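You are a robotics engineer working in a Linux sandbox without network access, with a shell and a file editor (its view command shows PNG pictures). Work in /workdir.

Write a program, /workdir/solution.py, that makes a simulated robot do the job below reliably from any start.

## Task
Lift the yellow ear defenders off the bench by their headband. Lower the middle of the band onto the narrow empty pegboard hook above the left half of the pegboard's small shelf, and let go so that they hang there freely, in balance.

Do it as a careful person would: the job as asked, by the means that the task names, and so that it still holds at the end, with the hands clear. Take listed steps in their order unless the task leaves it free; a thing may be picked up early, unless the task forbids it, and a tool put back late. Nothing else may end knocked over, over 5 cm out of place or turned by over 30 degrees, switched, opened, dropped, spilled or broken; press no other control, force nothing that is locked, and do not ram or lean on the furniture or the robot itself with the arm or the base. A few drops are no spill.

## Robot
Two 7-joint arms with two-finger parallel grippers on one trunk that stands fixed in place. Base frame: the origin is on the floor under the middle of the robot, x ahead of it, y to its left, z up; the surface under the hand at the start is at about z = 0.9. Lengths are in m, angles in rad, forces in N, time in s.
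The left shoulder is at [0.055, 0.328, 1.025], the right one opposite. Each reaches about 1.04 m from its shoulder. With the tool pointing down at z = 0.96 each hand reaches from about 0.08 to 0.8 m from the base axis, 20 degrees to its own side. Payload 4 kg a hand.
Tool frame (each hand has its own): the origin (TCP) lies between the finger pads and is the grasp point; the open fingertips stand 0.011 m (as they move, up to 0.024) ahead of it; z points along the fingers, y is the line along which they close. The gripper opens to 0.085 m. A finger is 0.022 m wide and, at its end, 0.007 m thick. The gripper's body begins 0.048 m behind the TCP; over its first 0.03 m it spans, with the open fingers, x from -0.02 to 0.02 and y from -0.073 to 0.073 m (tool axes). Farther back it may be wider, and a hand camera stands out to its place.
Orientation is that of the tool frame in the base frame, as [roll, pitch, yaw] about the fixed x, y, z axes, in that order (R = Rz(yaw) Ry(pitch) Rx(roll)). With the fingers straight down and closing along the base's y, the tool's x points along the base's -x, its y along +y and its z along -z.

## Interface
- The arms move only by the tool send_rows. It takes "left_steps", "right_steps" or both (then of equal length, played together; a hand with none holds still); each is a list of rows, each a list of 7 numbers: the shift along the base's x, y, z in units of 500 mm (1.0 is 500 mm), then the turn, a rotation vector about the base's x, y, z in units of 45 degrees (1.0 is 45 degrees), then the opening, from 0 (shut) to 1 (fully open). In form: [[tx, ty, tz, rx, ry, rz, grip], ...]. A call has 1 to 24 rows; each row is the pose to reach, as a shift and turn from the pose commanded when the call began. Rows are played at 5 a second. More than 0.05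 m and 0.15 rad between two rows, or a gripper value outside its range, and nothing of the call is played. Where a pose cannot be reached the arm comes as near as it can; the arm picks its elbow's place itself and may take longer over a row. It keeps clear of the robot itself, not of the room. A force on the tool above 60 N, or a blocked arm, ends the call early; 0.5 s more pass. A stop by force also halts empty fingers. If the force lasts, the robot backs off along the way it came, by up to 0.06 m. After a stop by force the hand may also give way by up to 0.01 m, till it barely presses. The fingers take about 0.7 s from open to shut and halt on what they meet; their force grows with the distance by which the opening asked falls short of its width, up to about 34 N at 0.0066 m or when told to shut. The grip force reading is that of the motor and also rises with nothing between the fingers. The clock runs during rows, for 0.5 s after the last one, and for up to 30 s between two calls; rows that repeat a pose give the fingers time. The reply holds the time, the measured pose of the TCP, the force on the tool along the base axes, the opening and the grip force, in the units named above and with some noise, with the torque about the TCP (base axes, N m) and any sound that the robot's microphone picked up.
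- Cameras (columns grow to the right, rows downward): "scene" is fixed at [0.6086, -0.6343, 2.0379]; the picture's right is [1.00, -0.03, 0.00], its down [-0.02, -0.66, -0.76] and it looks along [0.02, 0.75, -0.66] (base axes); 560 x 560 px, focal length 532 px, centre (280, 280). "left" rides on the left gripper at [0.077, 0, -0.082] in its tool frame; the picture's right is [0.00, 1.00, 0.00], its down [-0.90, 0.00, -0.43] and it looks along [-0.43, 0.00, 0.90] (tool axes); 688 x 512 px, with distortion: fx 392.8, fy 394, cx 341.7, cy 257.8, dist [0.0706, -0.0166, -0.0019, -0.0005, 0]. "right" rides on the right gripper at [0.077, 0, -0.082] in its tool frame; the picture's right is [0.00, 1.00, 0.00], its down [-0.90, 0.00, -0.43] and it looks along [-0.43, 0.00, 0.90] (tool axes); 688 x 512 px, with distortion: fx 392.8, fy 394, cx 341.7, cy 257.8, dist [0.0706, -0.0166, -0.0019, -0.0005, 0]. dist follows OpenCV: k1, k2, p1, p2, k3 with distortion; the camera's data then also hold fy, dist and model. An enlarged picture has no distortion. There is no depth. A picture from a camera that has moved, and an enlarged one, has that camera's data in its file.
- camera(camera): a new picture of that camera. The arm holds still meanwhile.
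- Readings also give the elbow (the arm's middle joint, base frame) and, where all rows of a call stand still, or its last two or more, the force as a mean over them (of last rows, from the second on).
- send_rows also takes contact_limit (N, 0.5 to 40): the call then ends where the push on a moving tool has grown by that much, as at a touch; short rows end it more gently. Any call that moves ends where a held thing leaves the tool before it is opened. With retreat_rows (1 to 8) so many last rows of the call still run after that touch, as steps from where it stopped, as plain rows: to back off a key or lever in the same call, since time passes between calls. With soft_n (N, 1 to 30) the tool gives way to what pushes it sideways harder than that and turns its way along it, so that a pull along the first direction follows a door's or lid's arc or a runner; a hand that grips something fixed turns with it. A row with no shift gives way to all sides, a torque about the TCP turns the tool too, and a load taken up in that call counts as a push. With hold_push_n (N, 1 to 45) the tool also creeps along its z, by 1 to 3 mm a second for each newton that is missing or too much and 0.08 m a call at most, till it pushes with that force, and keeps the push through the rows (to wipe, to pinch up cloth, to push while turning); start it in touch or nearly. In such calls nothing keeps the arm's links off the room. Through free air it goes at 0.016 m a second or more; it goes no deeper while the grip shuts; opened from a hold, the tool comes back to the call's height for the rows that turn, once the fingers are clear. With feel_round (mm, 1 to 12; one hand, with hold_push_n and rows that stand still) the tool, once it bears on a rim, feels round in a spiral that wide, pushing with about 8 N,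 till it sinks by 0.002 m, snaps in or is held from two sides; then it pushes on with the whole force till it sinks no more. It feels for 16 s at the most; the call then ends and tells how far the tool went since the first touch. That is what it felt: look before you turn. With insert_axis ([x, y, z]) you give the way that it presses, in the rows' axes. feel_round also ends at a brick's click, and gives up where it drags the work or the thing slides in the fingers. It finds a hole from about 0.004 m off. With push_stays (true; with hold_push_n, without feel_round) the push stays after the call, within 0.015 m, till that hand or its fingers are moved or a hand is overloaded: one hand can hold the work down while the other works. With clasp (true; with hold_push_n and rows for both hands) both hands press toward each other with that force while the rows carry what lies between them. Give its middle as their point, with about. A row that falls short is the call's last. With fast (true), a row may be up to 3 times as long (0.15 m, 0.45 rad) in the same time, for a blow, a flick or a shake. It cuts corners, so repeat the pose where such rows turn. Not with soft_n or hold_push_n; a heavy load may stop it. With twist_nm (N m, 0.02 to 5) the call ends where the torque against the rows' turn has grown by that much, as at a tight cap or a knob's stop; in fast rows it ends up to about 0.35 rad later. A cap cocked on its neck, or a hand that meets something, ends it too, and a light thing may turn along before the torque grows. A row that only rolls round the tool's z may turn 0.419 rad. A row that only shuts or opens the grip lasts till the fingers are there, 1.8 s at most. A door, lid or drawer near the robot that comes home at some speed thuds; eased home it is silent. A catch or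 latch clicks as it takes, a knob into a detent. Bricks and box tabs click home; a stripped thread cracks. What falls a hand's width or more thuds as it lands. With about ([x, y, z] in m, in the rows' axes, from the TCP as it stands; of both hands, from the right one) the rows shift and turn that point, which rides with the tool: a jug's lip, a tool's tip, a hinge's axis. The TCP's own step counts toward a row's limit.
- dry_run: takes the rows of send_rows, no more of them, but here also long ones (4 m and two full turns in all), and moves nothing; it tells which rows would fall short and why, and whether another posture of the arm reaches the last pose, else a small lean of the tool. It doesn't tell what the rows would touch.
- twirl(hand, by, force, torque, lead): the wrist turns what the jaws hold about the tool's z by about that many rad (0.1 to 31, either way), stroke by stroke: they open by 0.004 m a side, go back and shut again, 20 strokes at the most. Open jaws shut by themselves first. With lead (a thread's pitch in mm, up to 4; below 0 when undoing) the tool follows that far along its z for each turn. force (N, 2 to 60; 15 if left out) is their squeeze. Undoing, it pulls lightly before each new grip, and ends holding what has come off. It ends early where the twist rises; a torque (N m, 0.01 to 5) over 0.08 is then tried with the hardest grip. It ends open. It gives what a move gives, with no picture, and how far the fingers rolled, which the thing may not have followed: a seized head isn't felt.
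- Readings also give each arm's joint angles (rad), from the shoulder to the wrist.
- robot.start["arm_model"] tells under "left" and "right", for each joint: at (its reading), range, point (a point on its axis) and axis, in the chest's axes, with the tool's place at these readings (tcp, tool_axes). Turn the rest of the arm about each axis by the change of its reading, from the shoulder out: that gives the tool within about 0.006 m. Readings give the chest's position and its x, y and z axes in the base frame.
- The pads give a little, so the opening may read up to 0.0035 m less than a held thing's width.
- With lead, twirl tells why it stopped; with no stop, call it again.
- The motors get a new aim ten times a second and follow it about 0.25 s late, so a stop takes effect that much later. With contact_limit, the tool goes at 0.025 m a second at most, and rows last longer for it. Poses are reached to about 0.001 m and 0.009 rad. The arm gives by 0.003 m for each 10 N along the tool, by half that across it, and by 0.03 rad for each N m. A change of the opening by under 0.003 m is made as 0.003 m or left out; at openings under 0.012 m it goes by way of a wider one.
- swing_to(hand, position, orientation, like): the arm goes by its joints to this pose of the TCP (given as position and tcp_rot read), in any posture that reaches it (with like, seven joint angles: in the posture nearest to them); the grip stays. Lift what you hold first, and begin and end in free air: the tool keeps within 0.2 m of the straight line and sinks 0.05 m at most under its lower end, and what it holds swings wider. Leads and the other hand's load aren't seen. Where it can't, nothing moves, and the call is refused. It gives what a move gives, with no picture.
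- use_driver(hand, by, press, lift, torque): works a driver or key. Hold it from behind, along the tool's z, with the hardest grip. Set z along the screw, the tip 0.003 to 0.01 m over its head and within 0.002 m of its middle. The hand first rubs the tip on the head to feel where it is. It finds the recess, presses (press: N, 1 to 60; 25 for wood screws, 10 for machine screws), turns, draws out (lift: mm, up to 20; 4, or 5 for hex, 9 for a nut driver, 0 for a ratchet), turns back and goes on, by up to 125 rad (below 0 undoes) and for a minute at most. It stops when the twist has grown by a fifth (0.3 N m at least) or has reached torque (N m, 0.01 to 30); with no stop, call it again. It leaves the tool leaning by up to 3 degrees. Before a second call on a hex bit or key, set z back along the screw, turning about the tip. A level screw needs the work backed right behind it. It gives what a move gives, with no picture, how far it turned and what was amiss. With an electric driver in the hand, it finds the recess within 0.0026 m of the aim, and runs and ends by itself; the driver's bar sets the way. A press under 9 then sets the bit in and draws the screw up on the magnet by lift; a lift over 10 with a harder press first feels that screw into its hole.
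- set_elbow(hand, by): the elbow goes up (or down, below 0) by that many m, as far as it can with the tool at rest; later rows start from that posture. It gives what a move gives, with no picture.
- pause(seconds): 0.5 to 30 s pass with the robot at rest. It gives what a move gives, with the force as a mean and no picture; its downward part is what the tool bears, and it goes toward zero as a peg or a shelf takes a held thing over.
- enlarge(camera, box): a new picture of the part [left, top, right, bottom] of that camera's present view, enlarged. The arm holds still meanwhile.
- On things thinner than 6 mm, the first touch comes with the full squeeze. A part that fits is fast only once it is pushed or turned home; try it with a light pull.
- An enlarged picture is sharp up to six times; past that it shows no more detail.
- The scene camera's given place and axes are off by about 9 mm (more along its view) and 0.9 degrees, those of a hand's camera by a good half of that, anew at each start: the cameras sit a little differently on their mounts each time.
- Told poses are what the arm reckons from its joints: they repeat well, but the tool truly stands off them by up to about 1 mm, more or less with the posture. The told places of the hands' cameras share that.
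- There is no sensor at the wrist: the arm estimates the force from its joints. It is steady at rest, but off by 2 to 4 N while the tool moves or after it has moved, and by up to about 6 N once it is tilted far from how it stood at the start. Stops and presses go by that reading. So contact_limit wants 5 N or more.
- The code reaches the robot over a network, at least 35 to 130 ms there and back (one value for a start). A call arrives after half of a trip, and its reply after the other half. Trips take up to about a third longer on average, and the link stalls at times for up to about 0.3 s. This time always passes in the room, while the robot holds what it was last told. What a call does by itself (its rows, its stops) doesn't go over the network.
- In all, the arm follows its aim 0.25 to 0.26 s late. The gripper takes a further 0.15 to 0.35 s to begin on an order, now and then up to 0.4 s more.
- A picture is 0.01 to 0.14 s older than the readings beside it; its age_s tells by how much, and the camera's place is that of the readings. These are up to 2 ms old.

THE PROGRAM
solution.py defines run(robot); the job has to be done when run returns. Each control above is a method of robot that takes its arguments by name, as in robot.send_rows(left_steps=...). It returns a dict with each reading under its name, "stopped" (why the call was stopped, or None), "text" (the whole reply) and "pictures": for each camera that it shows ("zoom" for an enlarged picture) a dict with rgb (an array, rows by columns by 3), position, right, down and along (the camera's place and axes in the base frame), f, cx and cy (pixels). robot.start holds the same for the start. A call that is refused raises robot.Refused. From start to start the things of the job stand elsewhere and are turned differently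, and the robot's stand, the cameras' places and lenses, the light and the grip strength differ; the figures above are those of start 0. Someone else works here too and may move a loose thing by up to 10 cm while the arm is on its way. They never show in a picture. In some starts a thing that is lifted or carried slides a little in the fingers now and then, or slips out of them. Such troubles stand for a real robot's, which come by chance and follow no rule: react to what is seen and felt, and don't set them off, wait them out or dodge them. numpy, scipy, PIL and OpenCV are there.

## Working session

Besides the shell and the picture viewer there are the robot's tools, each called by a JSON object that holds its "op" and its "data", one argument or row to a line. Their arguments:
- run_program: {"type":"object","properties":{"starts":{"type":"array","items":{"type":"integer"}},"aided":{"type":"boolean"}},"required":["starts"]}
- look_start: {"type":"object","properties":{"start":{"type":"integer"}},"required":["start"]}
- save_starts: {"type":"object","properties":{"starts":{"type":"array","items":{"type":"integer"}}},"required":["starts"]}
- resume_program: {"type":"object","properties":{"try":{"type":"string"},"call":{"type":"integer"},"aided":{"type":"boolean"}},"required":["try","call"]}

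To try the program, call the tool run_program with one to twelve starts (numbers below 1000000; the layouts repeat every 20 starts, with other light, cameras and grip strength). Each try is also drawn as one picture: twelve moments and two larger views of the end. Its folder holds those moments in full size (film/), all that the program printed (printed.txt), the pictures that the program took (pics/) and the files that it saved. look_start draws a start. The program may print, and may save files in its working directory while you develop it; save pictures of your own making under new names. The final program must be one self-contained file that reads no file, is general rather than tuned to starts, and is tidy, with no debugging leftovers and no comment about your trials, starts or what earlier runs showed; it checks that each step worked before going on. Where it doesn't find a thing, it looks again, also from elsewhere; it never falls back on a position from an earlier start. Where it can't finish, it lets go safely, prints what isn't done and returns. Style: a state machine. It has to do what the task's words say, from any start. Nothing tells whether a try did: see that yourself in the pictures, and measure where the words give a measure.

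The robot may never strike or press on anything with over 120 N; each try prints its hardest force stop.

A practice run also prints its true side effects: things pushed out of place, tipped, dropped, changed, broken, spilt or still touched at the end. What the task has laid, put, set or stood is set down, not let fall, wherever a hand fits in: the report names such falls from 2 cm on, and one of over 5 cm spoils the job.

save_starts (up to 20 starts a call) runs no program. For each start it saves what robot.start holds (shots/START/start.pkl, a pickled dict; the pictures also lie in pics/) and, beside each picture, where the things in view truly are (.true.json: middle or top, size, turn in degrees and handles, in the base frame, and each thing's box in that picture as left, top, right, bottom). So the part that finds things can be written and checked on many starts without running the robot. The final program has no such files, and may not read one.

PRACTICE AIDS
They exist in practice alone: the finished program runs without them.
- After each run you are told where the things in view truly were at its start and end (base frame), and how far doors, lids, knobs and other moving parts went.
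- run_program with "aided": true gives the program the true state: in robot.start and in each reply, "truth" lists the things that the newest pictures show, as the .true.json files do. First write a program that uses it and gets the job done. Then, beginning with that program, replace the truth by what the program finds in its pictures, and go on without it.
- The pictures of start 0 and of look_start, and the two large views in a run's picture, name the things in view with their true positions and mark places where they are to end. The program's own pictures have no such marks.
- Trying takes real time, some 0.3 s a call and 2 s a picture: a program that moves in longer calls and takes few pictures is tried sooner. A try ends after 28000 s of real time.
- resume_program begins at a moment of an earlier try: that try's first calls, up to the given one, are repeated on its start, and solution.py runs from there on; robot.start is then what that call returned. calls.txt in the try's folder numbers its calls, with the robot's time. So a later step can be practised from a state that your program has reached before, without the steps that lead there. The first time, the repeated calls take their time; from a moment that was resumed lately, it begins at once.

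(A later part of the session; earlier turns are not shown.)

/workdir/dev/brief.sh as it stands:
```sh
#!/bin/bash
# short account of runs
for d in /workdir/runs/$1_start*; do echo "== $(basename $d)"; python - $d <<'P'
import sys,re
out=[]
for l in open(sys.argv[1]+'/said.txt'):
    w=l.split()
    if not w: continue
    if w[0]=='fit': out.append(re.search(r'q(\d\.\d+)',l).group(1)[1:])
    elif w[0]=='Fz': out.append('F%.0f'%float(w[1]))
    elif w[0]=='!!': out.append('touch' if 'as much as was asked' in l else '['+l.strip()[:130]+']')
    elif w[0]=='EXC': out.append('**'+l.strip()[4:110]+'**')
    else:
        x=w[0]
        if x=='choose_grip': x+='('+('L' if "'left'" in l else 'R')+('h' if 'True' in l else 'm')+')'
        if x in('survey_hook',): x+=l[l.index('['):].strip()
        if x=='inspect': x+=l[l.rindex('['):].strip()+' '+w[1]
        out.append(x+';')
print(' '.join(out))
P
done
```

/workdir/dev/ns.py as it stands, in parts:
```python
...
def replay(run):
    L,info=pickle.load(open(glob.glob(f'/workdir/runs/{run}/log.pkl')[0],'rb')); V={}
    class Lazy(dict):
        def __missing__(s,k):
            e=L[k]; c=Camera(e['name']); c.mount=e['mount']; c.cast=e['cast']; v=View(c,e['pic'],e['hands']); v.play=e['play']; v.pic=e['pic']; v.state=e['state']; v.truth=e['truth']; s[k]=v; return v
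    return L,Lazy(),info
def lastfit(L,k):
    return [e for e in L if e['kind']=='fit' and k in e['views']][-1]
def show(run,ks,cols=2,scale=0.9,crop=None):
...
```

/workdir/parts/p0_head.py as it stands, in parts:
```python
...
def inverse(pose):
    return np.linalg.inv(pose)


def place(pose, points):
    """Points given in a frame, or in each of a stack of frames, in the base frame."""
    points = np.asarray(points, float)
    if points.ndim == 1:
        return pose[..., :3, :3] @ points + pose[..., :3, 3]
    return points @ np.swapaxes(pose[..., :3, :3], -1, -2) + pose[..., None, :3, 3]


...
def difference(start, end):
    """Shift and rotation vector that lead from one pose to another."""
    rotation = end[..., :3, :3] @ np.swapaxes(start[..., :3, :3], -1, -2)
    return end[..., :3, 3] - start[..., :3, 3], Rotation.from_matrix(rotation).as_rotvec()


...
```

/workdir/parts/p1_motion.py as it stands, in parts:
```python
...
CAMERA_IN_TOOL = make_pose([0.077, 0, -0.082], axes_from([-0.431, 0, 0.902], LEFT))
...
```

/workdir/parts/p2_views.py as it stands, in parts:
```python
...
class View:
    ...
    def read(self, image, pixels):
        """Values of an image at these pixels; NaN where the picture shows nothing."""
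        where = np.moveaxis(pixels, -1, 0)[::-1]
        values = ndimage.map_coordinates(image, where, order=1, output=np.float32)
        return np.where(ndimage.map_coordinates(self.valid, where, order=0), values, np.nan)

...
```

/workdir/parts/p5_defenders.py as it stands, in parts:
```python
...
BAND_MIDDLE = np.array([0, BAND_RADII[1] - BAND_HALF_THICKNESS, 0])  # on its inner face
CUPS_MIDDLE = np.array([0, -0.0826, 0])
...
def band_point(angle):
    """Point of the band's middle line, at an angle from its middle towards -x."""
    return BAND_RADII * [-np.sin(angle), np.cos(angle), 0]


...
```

View /workdir/m0.png

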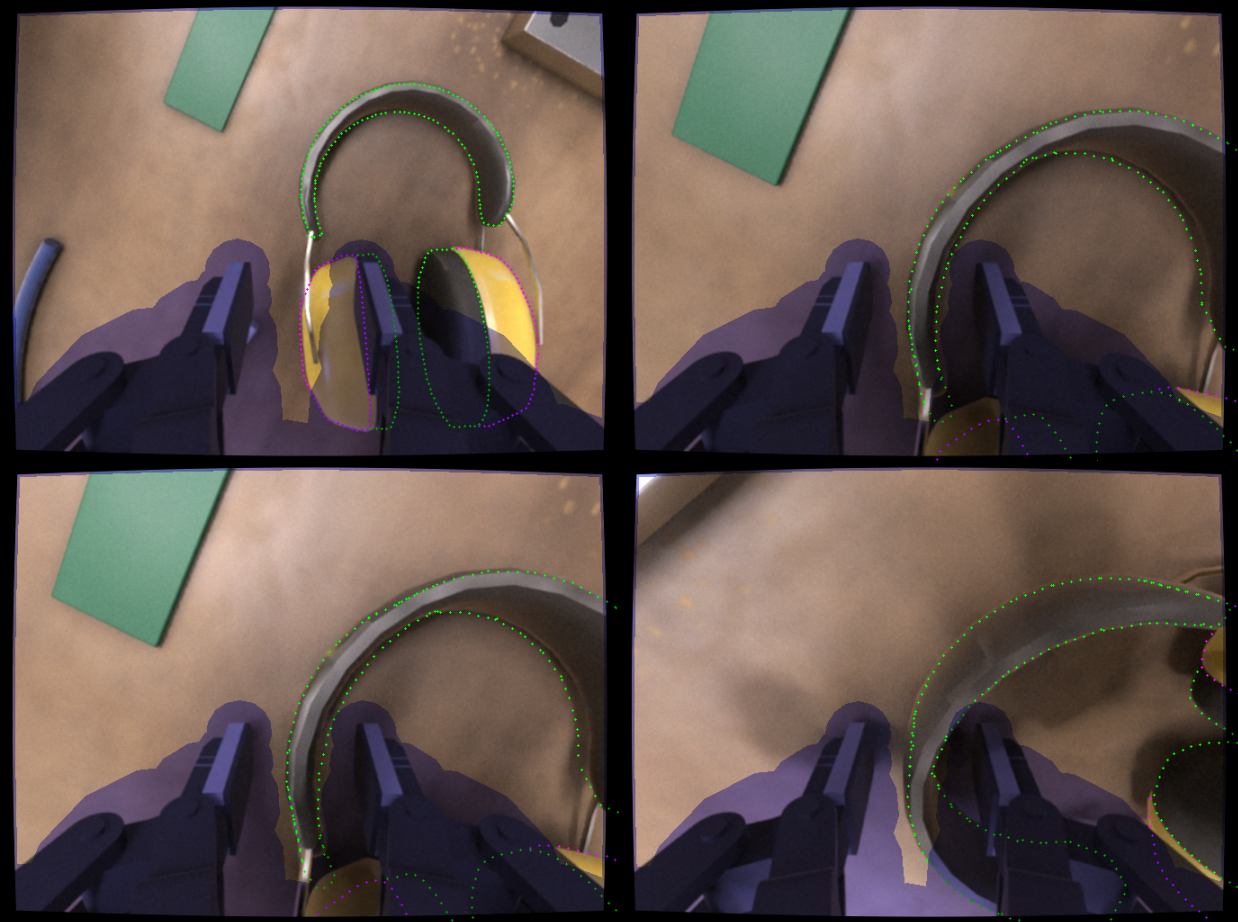

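```bash
cd /workdir && dev/brief.sh 011 | grep -A1 -E "start(26|36|39)" | cut -c1-2600; sed -n 1,200p runs/011_start39/said.txt | grep -v "   fit" | cut -c1-260 | head -60
```

```text
== 011_start26
survey_board; survey_hook[0.8268 0.1143 1.6064]; .86 .92 .82 .86 .86 survey_bench; choose_grip(Lh); .00 .18 **Setback('the defenders are no longer where they lay')** reach_for_band; recover; .89 .92 .87 .90 .91 survey_bench; choose_grip(Lh); .79 .71 .77 reach_for_band; .49 grasp; [!! stopped in row 6 (left hand): the held thing left the tool; the commanded pose is now the measured one []] **Setback('the defenders are not in the hand')** lift; recover; .93 .94 .93 .92 .93 survey_bench; choose_grip(Lh); .80 .76 .81 reach_for_band; .65 grasp; .40 .36 .56 .35 lift; carry; .17 .91 .94 .93 line_up; .93 pass_tip; .82 F-2 F-2 F-1 F-1 F-1 F1 .83 lower; release; .93 inspect[-0.1 -0.4  0.5] t=270;
--
== 011_start36
survey_board; survey_hook[0.828  0.0648 1.6063]; .93 .96 .91 .89 .93 survey_bench; choose_grip(Lm); .84 .80 .84 reach_for_band; .80 grasp; .93 lift; [!! stopped (left hand): the held thing left the tool; the commanded pose is now the measured one ['heard: thud']] **Setback('the left arm was stopped: stopped (left hand): the held thing left the tool; the commanded pose i** set_down; recover; .86 .94 .86 .84 .89 survey_bench; choose_grip(Lh); .85 .82 .86 reach_for_band; .69 grasp; [!! stopped in row 11 (left hand): the held thing left the tool; the commanded pose is now the measured one ['heard: thud']] **Setback('the defenders are not in the hand')** lift; recover; .89 .93 .90 .84 .88 survey_bench; choose_grip(Lh); .83 .80 .83 reach_for_band; .64 grasp; .92 lift; carry; .91 line_up; .92 pass_tip; .84 F-5 F-5 F-4 F-6 F-5 F-2 .87 lower; release; .91 inspect[0.1 1.  0.2] t=290;
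== 011_start39
survey_board; survey_hook[0.8261 0.0637 1.6064]; .84 .92 .81 .77 .84 survey_bench; choose_grip(Lh); .81 .81 .80 reach_for_band; .59 grasp; [!! stopped in row 8 (left hand): the held thing left the tool; the commanded pose is now the measured one []] **Setback('the defenders are not in the hand')** lift; recover; .80 .88 .75 survey_bench; choose_grip(Lm); .69 .67 .59 .71 reach_for_band; choose_grip(Lh); .77 reach_for_band; choose_grip(Lm); .68 .68 .57 .67 reach_for_band; choose_grip(Lh); .76 reach_for_band; choose_grip(Lm); .68 .68 .58 .69 reach_for_band; choose_grip(Lh); .78 reach_for_band; choose_grip(Lm); .69 .68 .56 .70 reach_for_band; .82 grasp; .91 lift; .96 touch set_down; choose_grip(Lh); .81 .79 .80 reach_for_band; .61 grasp; [!! stopped in row 10 (left hand): the held thing left the tool; the commanded pose is now the measured one []] **Setback('the defenders are not in the hand')** lift; recover; .78 .93 .78 .67 .78 survey_bench; choose_grip(Lh); .83 .82 .82 reach_for_band; .54 grasp; .79 lift; carry; .83 line_up; .88 pass_tip; .74 F2 F1 F1 F2 F2 F3 .76 lower; release; .89 inspect[0.6 0.8 0.2] t=389;
survey_board t=23 cpu 2.2   
survey_hook t=44 cpu 3.0  [0.8261 0.0637 1.6064] 
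survey_bench t=63 cpu 2.6   
choose_grip t=90 cpu 0.1 ('left', True, 0.0363, [0.9, 0.9, 0.1, 0.7, 0.3, 1.8, -2.3])  
reach_for_band t=95 cpu 0.6 ('left', True, 0.0363, [0.8, 0.9, 0.1, 1.0, 0.3, 1.5, -2.3])  
grasp t=97 cpu 0.3 ('left', True, 0.0129, [0.8, 0.9, 0.1, 1.0, 0.3, 1.5, -2.3])  
   !! stopped in row 8 (left hand): the held thing left the tool; the commanded pose is now the measured one []
   EXC Setback('the defenders are not in the hand')
lift t=99 cpu 0.0 ('left', True, 0.0, [0.8, 0.8, 0.1, 0.8, 0.3, 1.7, -2.2])  
recover t=103 cpu 0.0 ('left', True, 0.036, [0.8, 0.8, 0.1, 0.7, 0.3, 1.7, -2.2])  
survey_bench t=119 cpu 1.4 ('left', True, 0.036, [1.1, -0.3, -0.2, 1.6, 0.7, 1.5, -1.3])  
choose_grip t=140 cpu 1.0 ('left', False, 0.036, [0.5, 0.5, -0.1, 1.2, -0.1, 1.2, 0.3])  
reach_for_band t=140 cpu 1.0 ('left', False, 0.036, [0.5, 0.5, -0.1, 1.2, -0.1, 1.2, 0.3])  
choose_grip t=152 cpu 0.1 ('left', True, 0.036, [0.8, 0.9, 0.1, 0.7, 0.3, 1.8, -2.3])  
reach_for_band t=152 cpu 0.3 ('left', True, 0.036, [0.8, 0.9, 0.1, 0.7, 0.3, 1.8, -2.3])  
choose_grip t=164 cpu 1.2 ('left', False, 0.036, [0.5, 0.5, -0.0, 1.3, -0.1, 1.2, 0.3])  
reach_for_band t=164 cpu 1.1 ('left', False, 0.036, [0.5, 0.5, -0.0, 1.3, -0.1, 1.2, 0.3])  
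choose_grip t=177 cpu 0.1 ('left', True, 0.036, [0.8, 0.9, 0.1, 0.7, 0.3, 1.8, -2.3])  
reach_for_band t=177 cpu 0.2 ('left', True, 0.036, [0.8, 0.9, 0.1, 0.7, 0.3, 1.8, -2.3])  
choose_grip t=189 cpu 0.9 ('left', False, 0.036, [0.5, 0.5, -0.0, 1.3, -0.0, 1.2, 0.3])  
reach_for_band t=189 cpu 0.9 ('left', False, 0.036, [0.5, 0.5, -0.0, 1.3, -0.0, 1.2, 0.3])  
choose_grip t=200 cpu 0.1 ('left', True, 0.036, [0.8, 0.9, 0.1, 0.7, 0.3, 1.8, -2.3])  
reach_for_band t=200 cpu 0.3 ('left', True, 0.036, [0.8, 0.9, 0.1, 0.7, 0.3, 1.8, -2.3])  
choose_grip t=213 cpu 1.2 ('left', False, 0.036, [0.5, 0.5, -0.0, 1.3, -0.1, 1.2, 0.3])  
reach_for_band t=218 cpu 0.9 ('left', False, 0.036, [0.5, 0.6, -0.0, 1.5, -0.1, 0.8, 0.3])  
grasp t=220 cpu 0.3 ('left', False, 0.0106, [0.5, 0.6, -0.0, 1.5, -0.1, 0.8, 0.3])  
lift t=223 cpu 0.2 ('left', False, 0.0106, [0.5, 0.5, -0.0, 1.2, -0.1, 1.1, 0.3])  
   !! stopped in row 3 (left hand): the force on the tool changed by as much as was asked; the commanded pose now lies on the row's line, as far along as the tool got []
set_down t=241 cpu 3.5 ('left', False, 0.0363, [0.9, 0.4, -0.3, 1.6, 0.7, 1.0, -1.5])  
choose_grip t=258 cpu 0.1 ('left', True, 0.0363, [0.7, 0.8, 0.0, 0.8, -0.1, 1.7, 2.4])  
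reach_for_band t=262 cpu 0.6 ('left', True, 0.0363, [0.8, 0.8, 0.0, 1.1, -0.1, 1.4, 2.5])  
grasp t=264 cpu 0.2 ('left', True, 0.0106, [0.8, 0.8, 0.0, 1.1, -0.1, 1.4, 2.5])  
   !! stopped in row 10 (left hand): the held thing left the tool; the commanded pose is now the measured one []
   EXC Setback('the defenders are not in the hand')
lift t=267 cpu 0.0 ('left', True, 0.0, [0.8, 0.7, 0.1, 0.8, -0.1, 1.7, 2.4])  
recover t=271 cpu 0.0 ('left', True, 0.036, [0.8, 0.7, 0.1, 0.8, -0.1, 1.7, 2.4])  
survey_bench t=295 cpu 2.3 ('left', True, 0.036, [1.4, -0.4, 0.0, 1.7, 0.7, 1.4, -1.0])  
choose_grip t=322 cpu 0.2 ('left', True, 0.036, [0.9, 0.8, 0.1, 0.7, -0.1, 1.7, 2.3])  
reach_for_band t=327 cpu 0.6 ('left', True, 0.036, [0.9, 0.8, 0.1, 1.0, -0.1, 1.4, 2.4])  
grasp t=329 cpu 0.2 ('left', True, 0.0099, [0.9, 0.8, 0.1, 1.0, -0.1, 1.4, 2.4])  
lift t=332 cpu 0.3 ('left', True, 0.0099, [0.9, 0.8, 0.1, 0.7, -0.1, 1.8, 2.3])  
carry t=349 cpu 0.6 ('left', True, 0.0099, [1.2, 0.2, 0.7, 1.2, 1.6, 0.4, -1.7])  
line_up t=362 cpu 0.9 ('left', True, 0.0099, [0.8, 0.4, 0.5, 0.9, 0.9, 0.4, -1.0])  
pass_tip t=367 cpu 0.4 ('left', True, 0.0099, [0.5, 0.6, 0.3, 0.5, 0.6, 0.5, -0.7])  
   Fz 1.8 1.5576
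   Fz 1.1 1.5568
   Fz 0.6 1.5553
   Fz 1.7 1.555
   Fz 2.5 1.5534
   Fz 3.2 1.5533
lower t=380 cpu 0.8 ('left', True, 0.0099, [0.6, 0.5, 0.4, 0.7, 0.7, 0.4, -0.8])  
release t=385 cpu 0.0 ('left', True, 0.0363, [1.2, 0.2, 0.8, 1.2, 1.2, 0.4, -1.4])  
inspect t=389 cpu 0.4 ('left', True, 0.0363, [1.2, 0.2, 0.8, 1.2, 1.2, 0.4, -1.4])  [0.6 0.8 0.2]
```

```bash
cd /workdir && ls runs/011_start39 runs/011_start39/film | head -40; sed -n 40,62p runs/011_start39/calls.txt | cut -c1-220; cat runs/011_start39/printed.txt
```

```text
runs/011_start39:
calls.txt
film
film.png
log.pkl
pics
printed.txt
said.txt
solution.py

runs/011_start39/film:
00_0s.png
01_23s.png
02_41s.png
03_68s.png
04_88s.png
05_113s.png
06_140s.png
07_177s.png
08_213s.png
09_274s.png
10_322s.png
11_389s.png
40 83.2 s swing_to
41 85.0 s send_rows
42 87.6 s swing_to
43 90.2 s swing_to
44 90.3 s camera
45 92.0 s send_rows
46 94.9 s send_rows
47 95.0 s camera
48 97.0 s send_rows
49 98.9 s send_rows
50 100.5 s pause
51 102.2 s send_rows
52 103.2 s send_rows
53 105.4 s swing_to
54 107.6 s swing_to
55 107.7 s camera
56 110.6 s swing_to
57 113.4 s swing_to
58 116.3 s swing_to
59 119.1 s swing_to
60 119.1 s camera
61 124.1 s swing_to
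62 127.0 s swing_to
lift: the defenders are not in the hand
lift: the defenders are not in the hand
Done: the defenders hang on the hook, 0.8 mm off the band's middle.
```

```bash
cd /workdir && cat > dev/t19.py <<'E'
exec(open('/workdir/dev/ns.py').read())
for run in sorted(glob.glob('/workdir/runs/01[01]_start*')):
    L,V,info=replay(os.path.basename(run))
    out=[]
    for k,e in enumerate(L):
        if e['kind']=='view' and e['state']=='grasp':
            v=V[k]; f=lastfit(L,k); tool=v.told@inverse(CAMERA_IN_TOOL)
            angs=np.arange(-110,111,5); P=np.array([place(inverse(tool)@f['guess'],band_point(np.radians(a))) for a in angs])
            a=angs[np.linalg.norm(P-[0,0,.009],axis=1).argmin()]
            p=place(inverse(tool)@f['pose'],band_point(np.radians(a)))*1000
            sl=np.degrees(np.arccos(abs((inverse(tool)@f['guess'])[2,2])))
            mv=[x for x in L[k:] if x['kind']=='move'][:2]
            lift=[x for x in L[k+1:k+8] if x['kind']=='view' and x['state']=='lift']
            s=''
            if lift:
                kk=[i for i in range(k+1,k+8) if L[i] is lift[0]][0]; F=[x for x in L if x['kind']=='fit' and kk in x['views']]
                d=difference(F[0]['guess'],max(F,key=lambda x:x['q'])['pose']); s='sag %.1f'%np.degrees(np.linalg.norm(d[1]))
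            out.append(f"  phi {a} slant {sl:.0f} q{f['q']:.2f} seen {p.round(1)} open {[round(m['o']*1000,1) for m in mv]} {s}")
    print(os.path.basename(run)); print('\n'.join(out[:4]))
E
python dev/t19.py
```

```text
010_start21
  phi 0 slant 0 q0.65 seen [-1.4 -0.2 11.9] open [10.9, 10.9] sag 1.6
  phi 90 slant 20 q0.51 seen [ 0.4  1.7 10.4] open [10.1, 10.1] sag 2.1
010_start22
  phi -90 slant 25 q0.65 seen [ 2.9 -3.2  4.7] open [10.8, 10.8] sag 13.8
  phi 90 slant 20 q0.65 seen [ 0.1  0.2 11.8] open [10.0, 10.0] sag 1.5
010_start25
  phi 50 slant 35 q0.67 seen [-1.5  1.1  7.3] open [13.0, 13.0] sag 2.1
010_start28
  phi -90 slant 25 q0.83 seen [-0.4  0.8  8.9] open [10.5, 10.5] sag 1.6
  phi 90 slant 15 q0.55 seen [-1.9  1.8  8.5] open [10.0, 10.0] sag 1.9
010_start34
  phi 90 slant 30 q0.68 seen [-0.1  0.6  6. ] open [10.6, 10.9] sag 3.8
010_start35
  phi 90 slant 15 q0.52 seen [-0.4  0.1 10.6] open [10.0, 10.0] sag 4.3
011_start23
  phi 0 slant 0 q0.54 seen [ 0.2 -1.   7.9] open [10.8, 11.3] sag 3.7
  phi 85 slant 20 q0.59 seen [ 0.4 -0.5 -2.1] open [36.3, 36.3] 
  phi 85 slant 20 q0.72 seen [ 0.7 -0.7 -4.4] open [36.3, 36.3] 
  phi 85 slant 20 q0.71 seen [ 1.5 -0.2 -4.3] open [36.3, 36.3] 
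011_start24
  phi 90 slant 25 q0.54 seen [ 1.6 -0.  10.8] open [10.3, 10.3] sag 2.8
011_start26
  phi 90 slant 25 q0.49 seen [-0.4  0.6  7.1] open [10.5, 0.0] 
  phi 90 slant 30 q0.65 seen [2.4 0.9 6.9] open [10.5, 10.5] sag 27.7
011_start27
  phi 90 slant 20 q0.48 seen [0.7 1.4 7.9] open [10.5, 10.1] sag 2.5
011_start29
  phi 90 slant 25 q0.60 seen [ 0.5  1.2 13.1] open [9.9, 10.4] sag 2.8
011_start30
  phi 0 slant 0 q0.66 seen [-0.4  0.8  5.2] open [10.8, 10.8] sag 1.9
  phi 90 slant 25 q0.48 seen [-1.1  0.1  6.2] open [10.4, 10.4] sag 2.5
011_start32
  phi -50 slant 30 q0.54 seen [0.5 0.5 6.6] open [11.5, 11.5] sag 2.6
  phi 90 slant 20 q0.63 seen [0.5 2.  9. ] open [10.3, 10.1] sag 2.6
011_start33
  phi 0 slant 0 q0.52 seen [-0.9  0.8 10.8] open [10.8, 10.8] sag 2.3
  phi 85 slant 20 q0.64 seen [-1.1  0.9  8.8] open [10.3, 10.3] sag 2.3
011_start36
  phi 0 slant 0 q0.80 seen [-0.9 -0.9 10.9] open [11.2, 11.2] sag 2.4
  phi 90 slant 20 q0.69 seen [-1.4  0.1  8.4] open [10.5, 0.0] 
  phi 90 slant 20 q0.64 seen [-1.4  0.5  9.6] open [10.5, 10.5] sag 2.5
011_start39
  phi 50 slant 30 q0.59 seen [ 0.4 -0.5  7.5] open [12.9, 0.0] 
  phi 90 slant 15 q0.82 seen [-0.6 -0.5  7.3] open [10.6, 10.6] sag 3.4
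  phi 90 slant 20 q0.61 seen [-1.9  1.4  7.8] open [10.6, 0.0] 
  phi 90 slant 15 q0.54 seen [-0.3 -0.1  6.9] open [9.9, 9.9] sag 1.9
```

```bash
cd /workdir && sed -n 18,48p runs/011_start39/said.txt | cut -c1-160; cat > dev/t19.py <<'E'
exec(open('/workdir/dev/ns.py').read())
L,V,info=replay('011_start39')
ks=[k for k,e in enumerate(L) if e['kind']=='view' and e['state'] in('reach_for_band','survey_bench')]
print([(k,L[k]['state']) for k in ks])
show('011_start39',ks[3:7],2,0.9)
for k in ks[3:8]:
    for e in L:
        if e['kind']=='fit' and k in e['views']: print(k,e['views'],round(e['q'],2),place(e['pose'],CUPS_MIDDLE),place(e['pose'],BAND_MIDDLE),e['pose'][:3,2])
E
python dev/t19.py
```

```text
lift t=99 cpu 0.0 ('left', True, 0.0, [0.8, 0.8, 0.1, 0.8, 0.3, 1.7, -2.2])  
recover t=103 cpu 0.0 ('left', True, 0.036, [0.8, 0.8, 0.1, 0.7, 0.3, 1.7, -2.2])  
   fit [63, 68] q0.80 [-8.1 -0.8 17.8] [7.2 7.4 3.3]
   fit [63] q0.88 [-0.3 -0.1  0.2] [1.  0.3 0.3]
   fit [68] q0.75 [ 2.   1.6 -2.7] [-0.8 -0.3 -0.6]
survey_bench t=119 cpu 1.4 ('left', True, 0.036, [1.1, -0.3, -0.2, 1.6, 0.7, 1.5, -1.3])  
choose_grip t=140 cpu 1.0 ('left', False, 0.036, [0.5, 0.5, -0.1, 1.2, -0.1, 1.2, 0.3])  
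   fit [79] q0.69 [ 0.7 -1.1 -7. ] [-2.4 -3.6  0.7]
   fit [79] q0.67 [-0.1  0.  -2. ] [-1.3 -0.9  0.2]
   fit [79] q0.59 [0.4 1.  0. ] [ 0.  -0.  -0.3]
   fit [79] q0.71 [ 0.1  0.1 -0.4] [-0.2 -0.1 -0. ]
reach_for_band t=140 cpu 1.0 ('left', False, 0.036, [0.5, 0.5, -0.1, 1.2, -0.1, 1.2, 0.3])  
choose_grip t=152 cpu 0.1 ('left', True, 0.036, [0.8, 0.9, 0.1, 0.7, 0.3, 1.8, -2.3])  
   fit [88] q0.77 [-0.4 -1.3 15.1] [7.7 6.7 0.5]
reach_for_band t=152 cpu 0.3 ('left', True, 0.036, [0.8, 0.9, 0.1, 0.7, 0.3, 1.8, -2.3])  
choose_grip t=164 cpu 1.2 ('left', False, 0.036, [0.5, 0.5, -0.0, 1.3, -0.1, 1.2, 0.3])  
   fit [94] q0.68 [-0.8  0.8 -4.1] [-2.9 -2.7 -0.3]
   fit [94] q0.68 [ 0.3 -2.1 -3.1] [-4.7 -2.7  0. ]
   fit [94] q0.57 [0.6 1.1 0. ] [ 0.  -0.  -0.4]
   fit [94] q0.67 [-0.   0.  -0.1] [-0.1 -0.1 -0. ]
reach_for_band t=164 cpu 1.1 ('left', False, 0.036, [0.5, 0.5, -0.0, 1.3, -0.1, 1.2, 0.3])  
choose_grip t=177 cpu 0.1 ('left', True, 0.036, [0.8, 0.9, 0.1, 0.7, 0.3, 1.8, -2.3])  
   fit [103] q0.76 [-0.3 -1.2 15.3] [7.6 6.5 0.8]
reach_for_band t=177 cpu 0.2 ('left', True, 0.036, [0.8, 0.9, 0.1, 0.7, 0.3, 1.8, -2.3])  
choose_grip t=189 cpu 0.9 ('left', False, 0.036, [0.5, 0.5, -0.0, 1.3, -0.0, 1.2, 0.3])  
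   fit [109] q0.68 [-1.   0.8 -4.2] [-2.9 -2.5 -0.4]
   fit [109] q0.68 [ 0.5 -1.4 -3.6] [-4.5 -3.6 -0.4]
   fit [109] q0.58 [0.5 1.1 0. ] [ 0.  -0.  -0.3]
   fit [109] q0.69 [-0.   0.  -0.2] [-0.  -0.1  0. ]
reach_for_band t=189 cpu 0.9 ('left', False, 0.036, [0.5, 0.5, -0.0, 1.3, -0.0, 1.2, 0.3])  
choose_grip t=200 cpu 0.1 ('left', True, 0.036, [0.8, 0.9, 0.1, 0.7, 0.3, 1.8, -2.3])  
[(27, 'survey_bench'), (33, 'survey_bench'), (48, 'reach_for_band'), (63, 'survey_bench'), (68, 'survey_bench'), (79, 'reach_for_band'), (88, 'reach_for_band'), (94, 'reach_for_band'), (103, 'reach_for_band'), (109, 'reach_for_band'), (118, 'reach_for_band'), (124, 'reach_for_band'), (151, 'reach_for_band'), (168, 'survey_bench'), (173, 'survey_bench'), (188, 'reach_for_band')]
63 [63, 68] 0.8 [ 0.6601 -0.0307  0.9441] [0.5682 0.0686 0.9448] [0.0139 0.0062 0.9999]
63 [63] 0.88 [ 0.66   -0.0306  0.943 ] [0.5677 0.0683 0.9459] [ 0.0195 -0.0105  0.9998]
68 [63, 68] 0.8 [ 0.6601 -0.0307  0.9441] [0.5682 0.0686 0.9448] [0.0139 0.0062 0.9999]
68 [68] 0.75 [ 0.6615 -0.0297  0.9425] [0.5706 0.0706 0.9413] [0.0084 0.0198 0.9998]
79 [79] 0.69 [ 0.6613 -0.0311  0.9432] [0.5686 0.067  0.934 ] [-0.0489  0.0472  0.9977]
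79 [79] 0.67 [ 0.6614 -0.031   0.9429] [0.5682 0.067  0.942 ] [-0.0075  0.0019  1.    ]
79 [79] 0.59 [ 0.6614 -0.0303  0.9411] [0.5703 0.0669 0.9175] [-0.119   0.1271  0.9847]
79 [79] 0.71 [ 0.6613 -0.031   0.9431] [0.5686 0.0671 0.9334] [-0.0511  0.0505  0.9974]
88 [88] 0.77 [ 0.6624 -0.0321  0.9416] [0.5691 0.0659 0.9419] [-0.0033 -0.0064  1.    ]
94 [94] 0.68 [ 0.6611 -0.0314  0.9431] [0.5685 0.0669 0.9342] [-0.05    0.0439  0.9978]
94 [94] 0.68 [ 0.6611 -0.0315  0.9432] [0.5687 0.0669 0.9344] [-0.0488  0.0433  0.9979]
94 [94] 0.57 [ 0.6612 -0.0307  0.9411] [0.5706 0.0669 0.9175] [-0.1184  0.1276  0.9847]
94 [94] 0.67 [ 0.661  -0.0314  0.9433] [0.5685 0.0669 0.9339] [-0.0513  0.0463  0.9976]
```

View /workdir/m0.png

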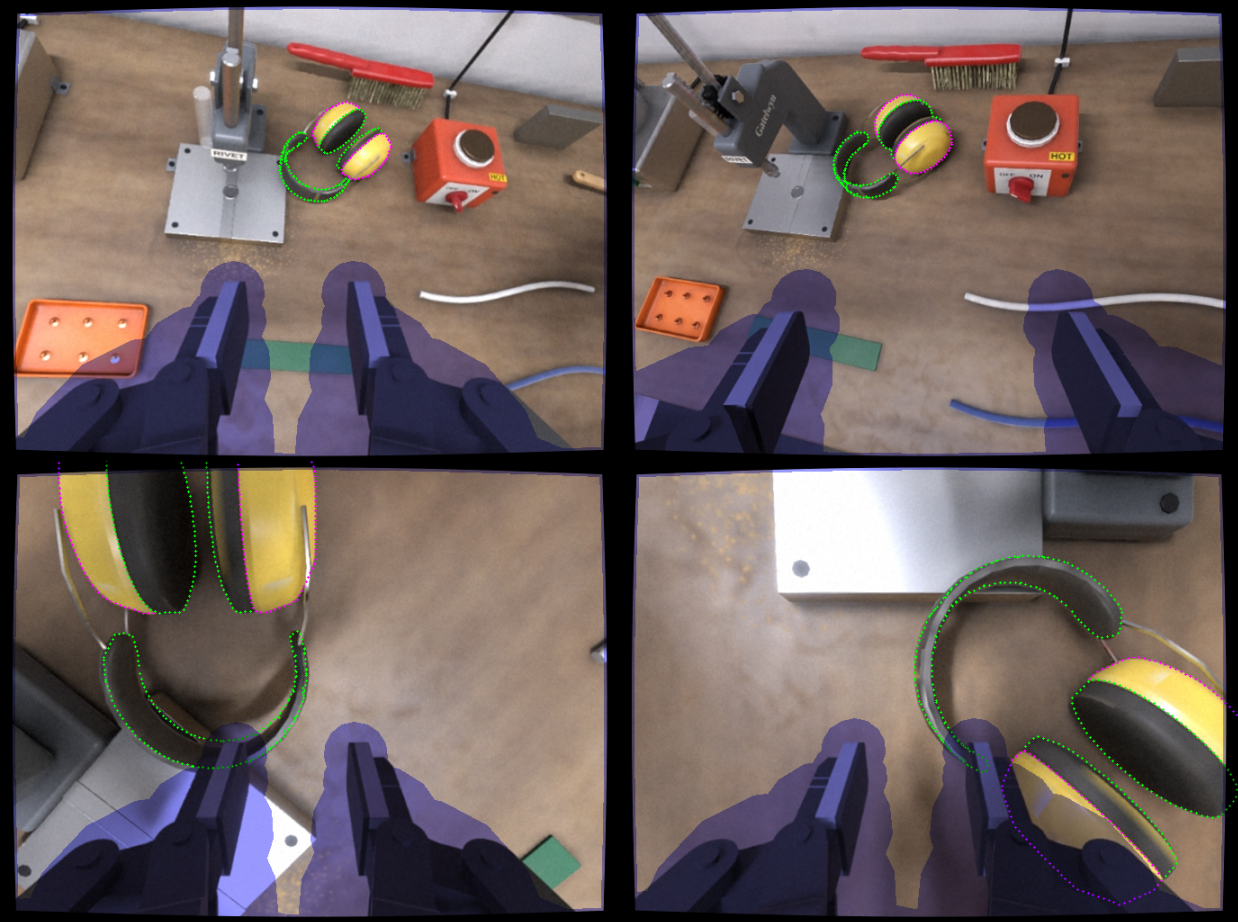

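```bash
cd /workdir && cat parts/p3_board.py; cp -r parts dev/parts_bak1
```

```text
# ------------------------------------------------------------------ pegboard

MOUNT_SPREAD = [0.003, 0.003, 0.005, 0.006, 0.006, 0.006]
PLAY_SPREAD = [0.0006] * 3 + [0.001] * 3
HOLE_NOISE = 0.0004
FEWEST_HOLES = 12

# A hook's seat is where the band's inner face is to rest on its wire, this far off the board.
SEAT_DEPTH = 0.05
HOOK_WIRE = np.vstack([np.linspace([0.036, 0, -0.008], [-0.022, 0, -0.005], 10),
                       np.linspace([-0.026, 0, -0.001], [-0.030, 0, 0.010], 4)])


def find_holes(view):
    """Pixels of round dark spots."""
    spots = [cv2.GaussianBlur(view.light, (0, 0), 1.8 * s) - cv2.GaussianBlur(view.light, (0, 0), s)
             for s in (2.0, 3.2)]
    strength = np.maximum(*spots)
    gy, gx = np.gradient(strength)
    (gyy, gxy), gxx = np.gradient(gy), np.gradient(gx, axis=1)
    determinant = gxx * gyy - gxy ** 2
    peaks = ((strength == cv2.dilate(strength, np.ones((7, 7)))) & (strength > 0.07)
             & (determinant > 0.15 * (gxx + gyy) ** 2) & ndimage.binary_erosion(view.valid, iterations=8))
    v, u = np.nonzero(peaks)
    du = (gxy * gy - gyy * gx)[peaks] / determinant[peaks]
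    dv = (gxy * gx - gxx * gy)[peaks] / determinant[peaks]
    return np.column_stack([u + np.clip(du, -1, 1), v + np.clip(dv, -1, 1)])


def common_holes(first, second, offset, tolerance):
    """Index pairs of holes that two sets share, allowing for one common offset."""
    pairs = cKDTree(first).sparse_distance_matrix(cKDTree(second), offset + tolerance, output_type="ndarray")
    if len(pairs):
        gaps = first[pairs["i"]] - second[pairs["j"]]
        votes = cKDTree(gaps).query_ball_point(gaps, tolerance, return_length=True)
        pairs = pairs[np.linalg.norm(gaps - gaps[votes.argmax()], axis=1) < tolerance]
    return pairs["i"], pairs["j"]


def same_holes(first, second):
    """The same for pictures that are out of true: their grids are aligned, then their patches."""
    basis = np.column_stack([second, np.ones(len(second))])
    for offset, tolerance in ((0.02, 0.004), (0, 0.004), (0, 0.003), (0.06, 0.0025)):
        mine, theirs = common_holes(first, second, offset, tolerance)
        if len(mine) < FEWEST_HOLES:
            break
        second = basis @ np.linalg.lstsq(basis[theirs], first[mine], rcond=None)[0]
    return mine, theirs


class Board:
    """The pegboard's plane. Fitting it to the holes also calibrates the cameras."""

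    def __init__(self):
        self.views, self.holes = [], []
        self.frame = np.eye(4)  # x into the board, y along it to the left, z up
        self.chart = np.empty((0, 2))  # y and z of the holes that several pictures show

    def add(self, view):
        self.views.append(view)
        self.holes.append(find_holes(view))

    def _on_board(self, view, pixels):
        eye, rays = place(inverse(self.frame), view.eye), view.rays(pixels) @ self.frame[:3, :3]
        return (eye - eye[0] * rays / np.maximum(rays[:, :1], 0.05))[:, 1:]

    def _spots(self):
        return [self._on_board(view, holes) for view, holes in zip(self.views, self.holes)]

    def _matches(self, pair_up, *limits):
        spots = self._spots()
        matches = [(i, j, *pair_up(spots[i], spots[j], *limits))
                   for i, j in itertools.combinations(range(len(spots)), 2)]
        return [match for match in matches if len(match[2]) >= FEWEST_HOLES]

    def locate(self):
        """Sweep a plane through the room to where the pictures agree best."""
        def shared(distance):
            self.frame = make_pose(distance * AHEAD)
            return sum(len(match[2]) for match in self._matches(common_holes, 0.012, 0.003))

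        distances = np.arange(0.65, 1.15, 0.006)
        counts = ndimage.uniform_filter1d([float(shared(d)) for d in distances], 3)
        if shared(distances[counts.argmax()]) < 150:
            raise Setback("the pegboard was not found")
        self.calibrate()

    def calibrate(self):
        """Fit the board's plane, the cameras' mounts and each picture's place together."""
        cameras = list(dict.fromkeys(view.camera for view in self.views))
        spread = np.concatenate([[1.0, 0.05], np.tile(MOUNT_SPREAD, len(cameras)),
                                 np.tile(PLAY_SPREAD, len(self.views))])

        def misfit(x):
            self.frame = make_pose(x[0] * AHEAD, turn(x[1] * UP))
            nudges = [nudge(six) for six in x[2:].reshape(-1, 6)]
            for camera, mount in zip(cameras, nudges):
                camera.mount = mount
            for view, play in zip(self.views, nudges[len(cameras):]):
                view.play = play
            spots = self._spots()
            noise = [HOLE_NOISE * (x[0] - view.eye[0]) for view in self.views]
            return np.concatenate([(spots[i][a] - spots[j][b]).ravel() / (noise[i] + noise[j])
                                   for i, j, a, b in matches])

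        poses = [camera.mount for camera in cameras] + [view.play for view in self.views]
        x = np.concatenate([[self.frame[0, 3], self.frame[1, 0]]]
                           + [np.concatenate(difference(np.eye(4), pose)) for pose in poses])
        for pairing in ((same_holes,), (common_holes, 0.002, 0.002)):
            matches = self._matches(*pairing)
            if not matches:
                raise Setback("the pictures of the pegboard share no holes")
            x = robust_fit(misfit, spread, 3, x)
            errors = np.abs(misfit(x))
        if len(errors) < 300 or np.median(errors) > 1.5 or np.std(x / spread) > 2:
            raise Setback("the pictures of the pegboard do not agree")
        spots = self._spots()
        self.chart = np.vstack([(spots[i][a] + spots[j][b]) / 2 for i, j, a, b in matches])
        for camera in cameras:
            self._balance(camera)

    def _balance(self, camera):
        """Take the board between its holes for white."""
        between = place(self.frame, np.insert(self.chart + 0.012, 0, 0, axis=1))
        tints = [[view.sample(channel, between) for channel in np.moveaxis(view.raw_tint, 2, 0)]
                 for view in self.views if view.camera is camera]
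        camera.cast = np.nanmedian(np.hstack(tints), axis=1)

    def register(self, view):
        """Correct a later picture's place by the charted holes that it shows."""
        holes = find_holes(view)
        chart = self.chart[np.unique(np.round(self.chart / 0.004), axis=0, return_index=True)[1]]
        seen, charted = common_holes(self._on_board(view, holes), chart, 0.006, 0.003)
        noise = 2 * HOLE_NOISE * (self.frame[0, 3] - view.eye[0])

        def misfit(six):
            view.play = nudge(six)
            return (self._on_board(view, holes[seen]) - chart[charted]).ravel() / noise

        if len(set(seen)) >= FEWEST_HOLES:
            view.play = nudge(robust_fit(misfit, 2 * np.array(PLAY_SPREAD), 3))


class Relief:
    """What stands off the board: its pictures, less the pattern that they share."""

    STEP = 0.001

    def __init__(self, board):
        self.frame = board.frame
        ahead = board.chart[np.abs(board.chart[:, 0]) < 0.45]
        self.low, self.high = np.percentile(ahead, [0.2, 99.8], axis=0)
        self.ys, self.zs = (np.arange(low, high, self.STEP) for low, high in zip(self.low, self.high))
        points = place(self.frame, grid([0], self.ys, self.zs)).reshape(len(self.ys), -1, 3)
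        flat = np.array([view.sample(view.light, points) for view in board.views])
        flat -= np.nanmedian(flat, axis=(1, 2), keepdims=True)
        rest = flat - median_seen(flat)
        self.maps = np.array([r - blur_seen(np.clip(r, -0.25, 0.25), 25) for r in rest])
        self.eyes = [place(inverse(self.frame), view.eye) for view in board.views]

    def _behind(self, maps, points):
        """Each map's values where its camera sees these points (board axes)."""
        values = []
        for image, eye in zip(maps, self.eyes):
            spots = eye[1:] + (points[..., 1:] - eye[1:]) * eye[0] / (eye[0] - points[..., :1])
            where = np.moveaxis((spots - self.low) / self.STEP, -1, 0)
            values.append(ndimage.map_coordinates(image, where, order=1, cval=np.nan))
        return np.array(values)

    def shelf(self):
        """Right end, left end and height of the largest long ledge."""
        unlike = np.nan_to_num(mean_seen(np.abs(self.maps), least=2))
        ledges = ndimage.binary_opening(cv2.blur(unlike, (25, 25))[::4, ::4] > 0.04, np.ones((75, 3)))
        labels, count = ndimage.label(ledges)
        if not count:
            raise Setback("the pegboard's shelf was not found")
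        along, height = max(ndimage.find_objects(labels), key=lambda box: ledges[box].sum())
        return self.ys[4 * along.start], self.ys[4 * along.stop - 4], self.zs[4 * height.stop - 4]

    def _wire_score(self, seats):
        """How fully a hook's wire, darker than the board, shows at these seats."""
        darker = np.clip(-self.maps / 0.15, 0, 1)
        return np.nan_to_num(mean_seen(self._behind(darker, seats[:, None] + HOOK_WIRE), least=2)).mean(1)

    def _clutter(self, seat):
        """Largest filled share of the room beside and under a hook: a twin wire, or a tool."""
        marks = [blur_seen(np.clip(np.abs(image) / 0.15, 0, 1), 1.5) for image in self.maps]
        beside = [HOOK_WIRE + side * LEFT for side in np.arange(-0.04, 0.041, 0.002) if abs(side) > 0.012]
        under = [np.linspace([x, y, -0.019], [x, y, -0.084], len(HOOK_WIRE))
                 for x, y in grid(np.arange(-0.03, 0.045, 0.005), [-0.006, 0, 0.006])]
        return median_seen(self._behind(marks, seat + np.array(beside + under)), unseen=1).mean(1).max()

    def hook(self):
        """Seat of the empty one-wire hook above the shelf's left half, with the board's axes."""
        right, left, height = self.shelf()
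        seats = grid([-SEAT_DEPTH], np.arange((right + left) / 2, left, 0.002),
                     np.arange(height + 0.08, self.high[1], 0.002))
        scores = self._wire_score(seats)
        found = []
        while scores.max(initial=0) > 0.4:
            seat, score = seats[scores.argmax()], scores.max()
            scores[np.linalg.norm(seats - seat, axis=1) < 0.035] = 0
            found.append((score * (1 - self._clutter(seat)) ** 2, seat))
        merit, seat = max(found, key=lambda pair: pair[0], default=(0, None))
        if merit < 0.17:
            raise Setback("no narrow empty hook was found above the shelf's left half")
        nearby = seat + grid([0], *[np.arange(-0.004, 0.0041, 0.00025)] * 2)
        weights = np.exp(self._wire_score(nearby) / 0.02)
        return make_pose(place(self.frame, weights @ nearby / weights.sum()), self.frame[:3, :3])
```

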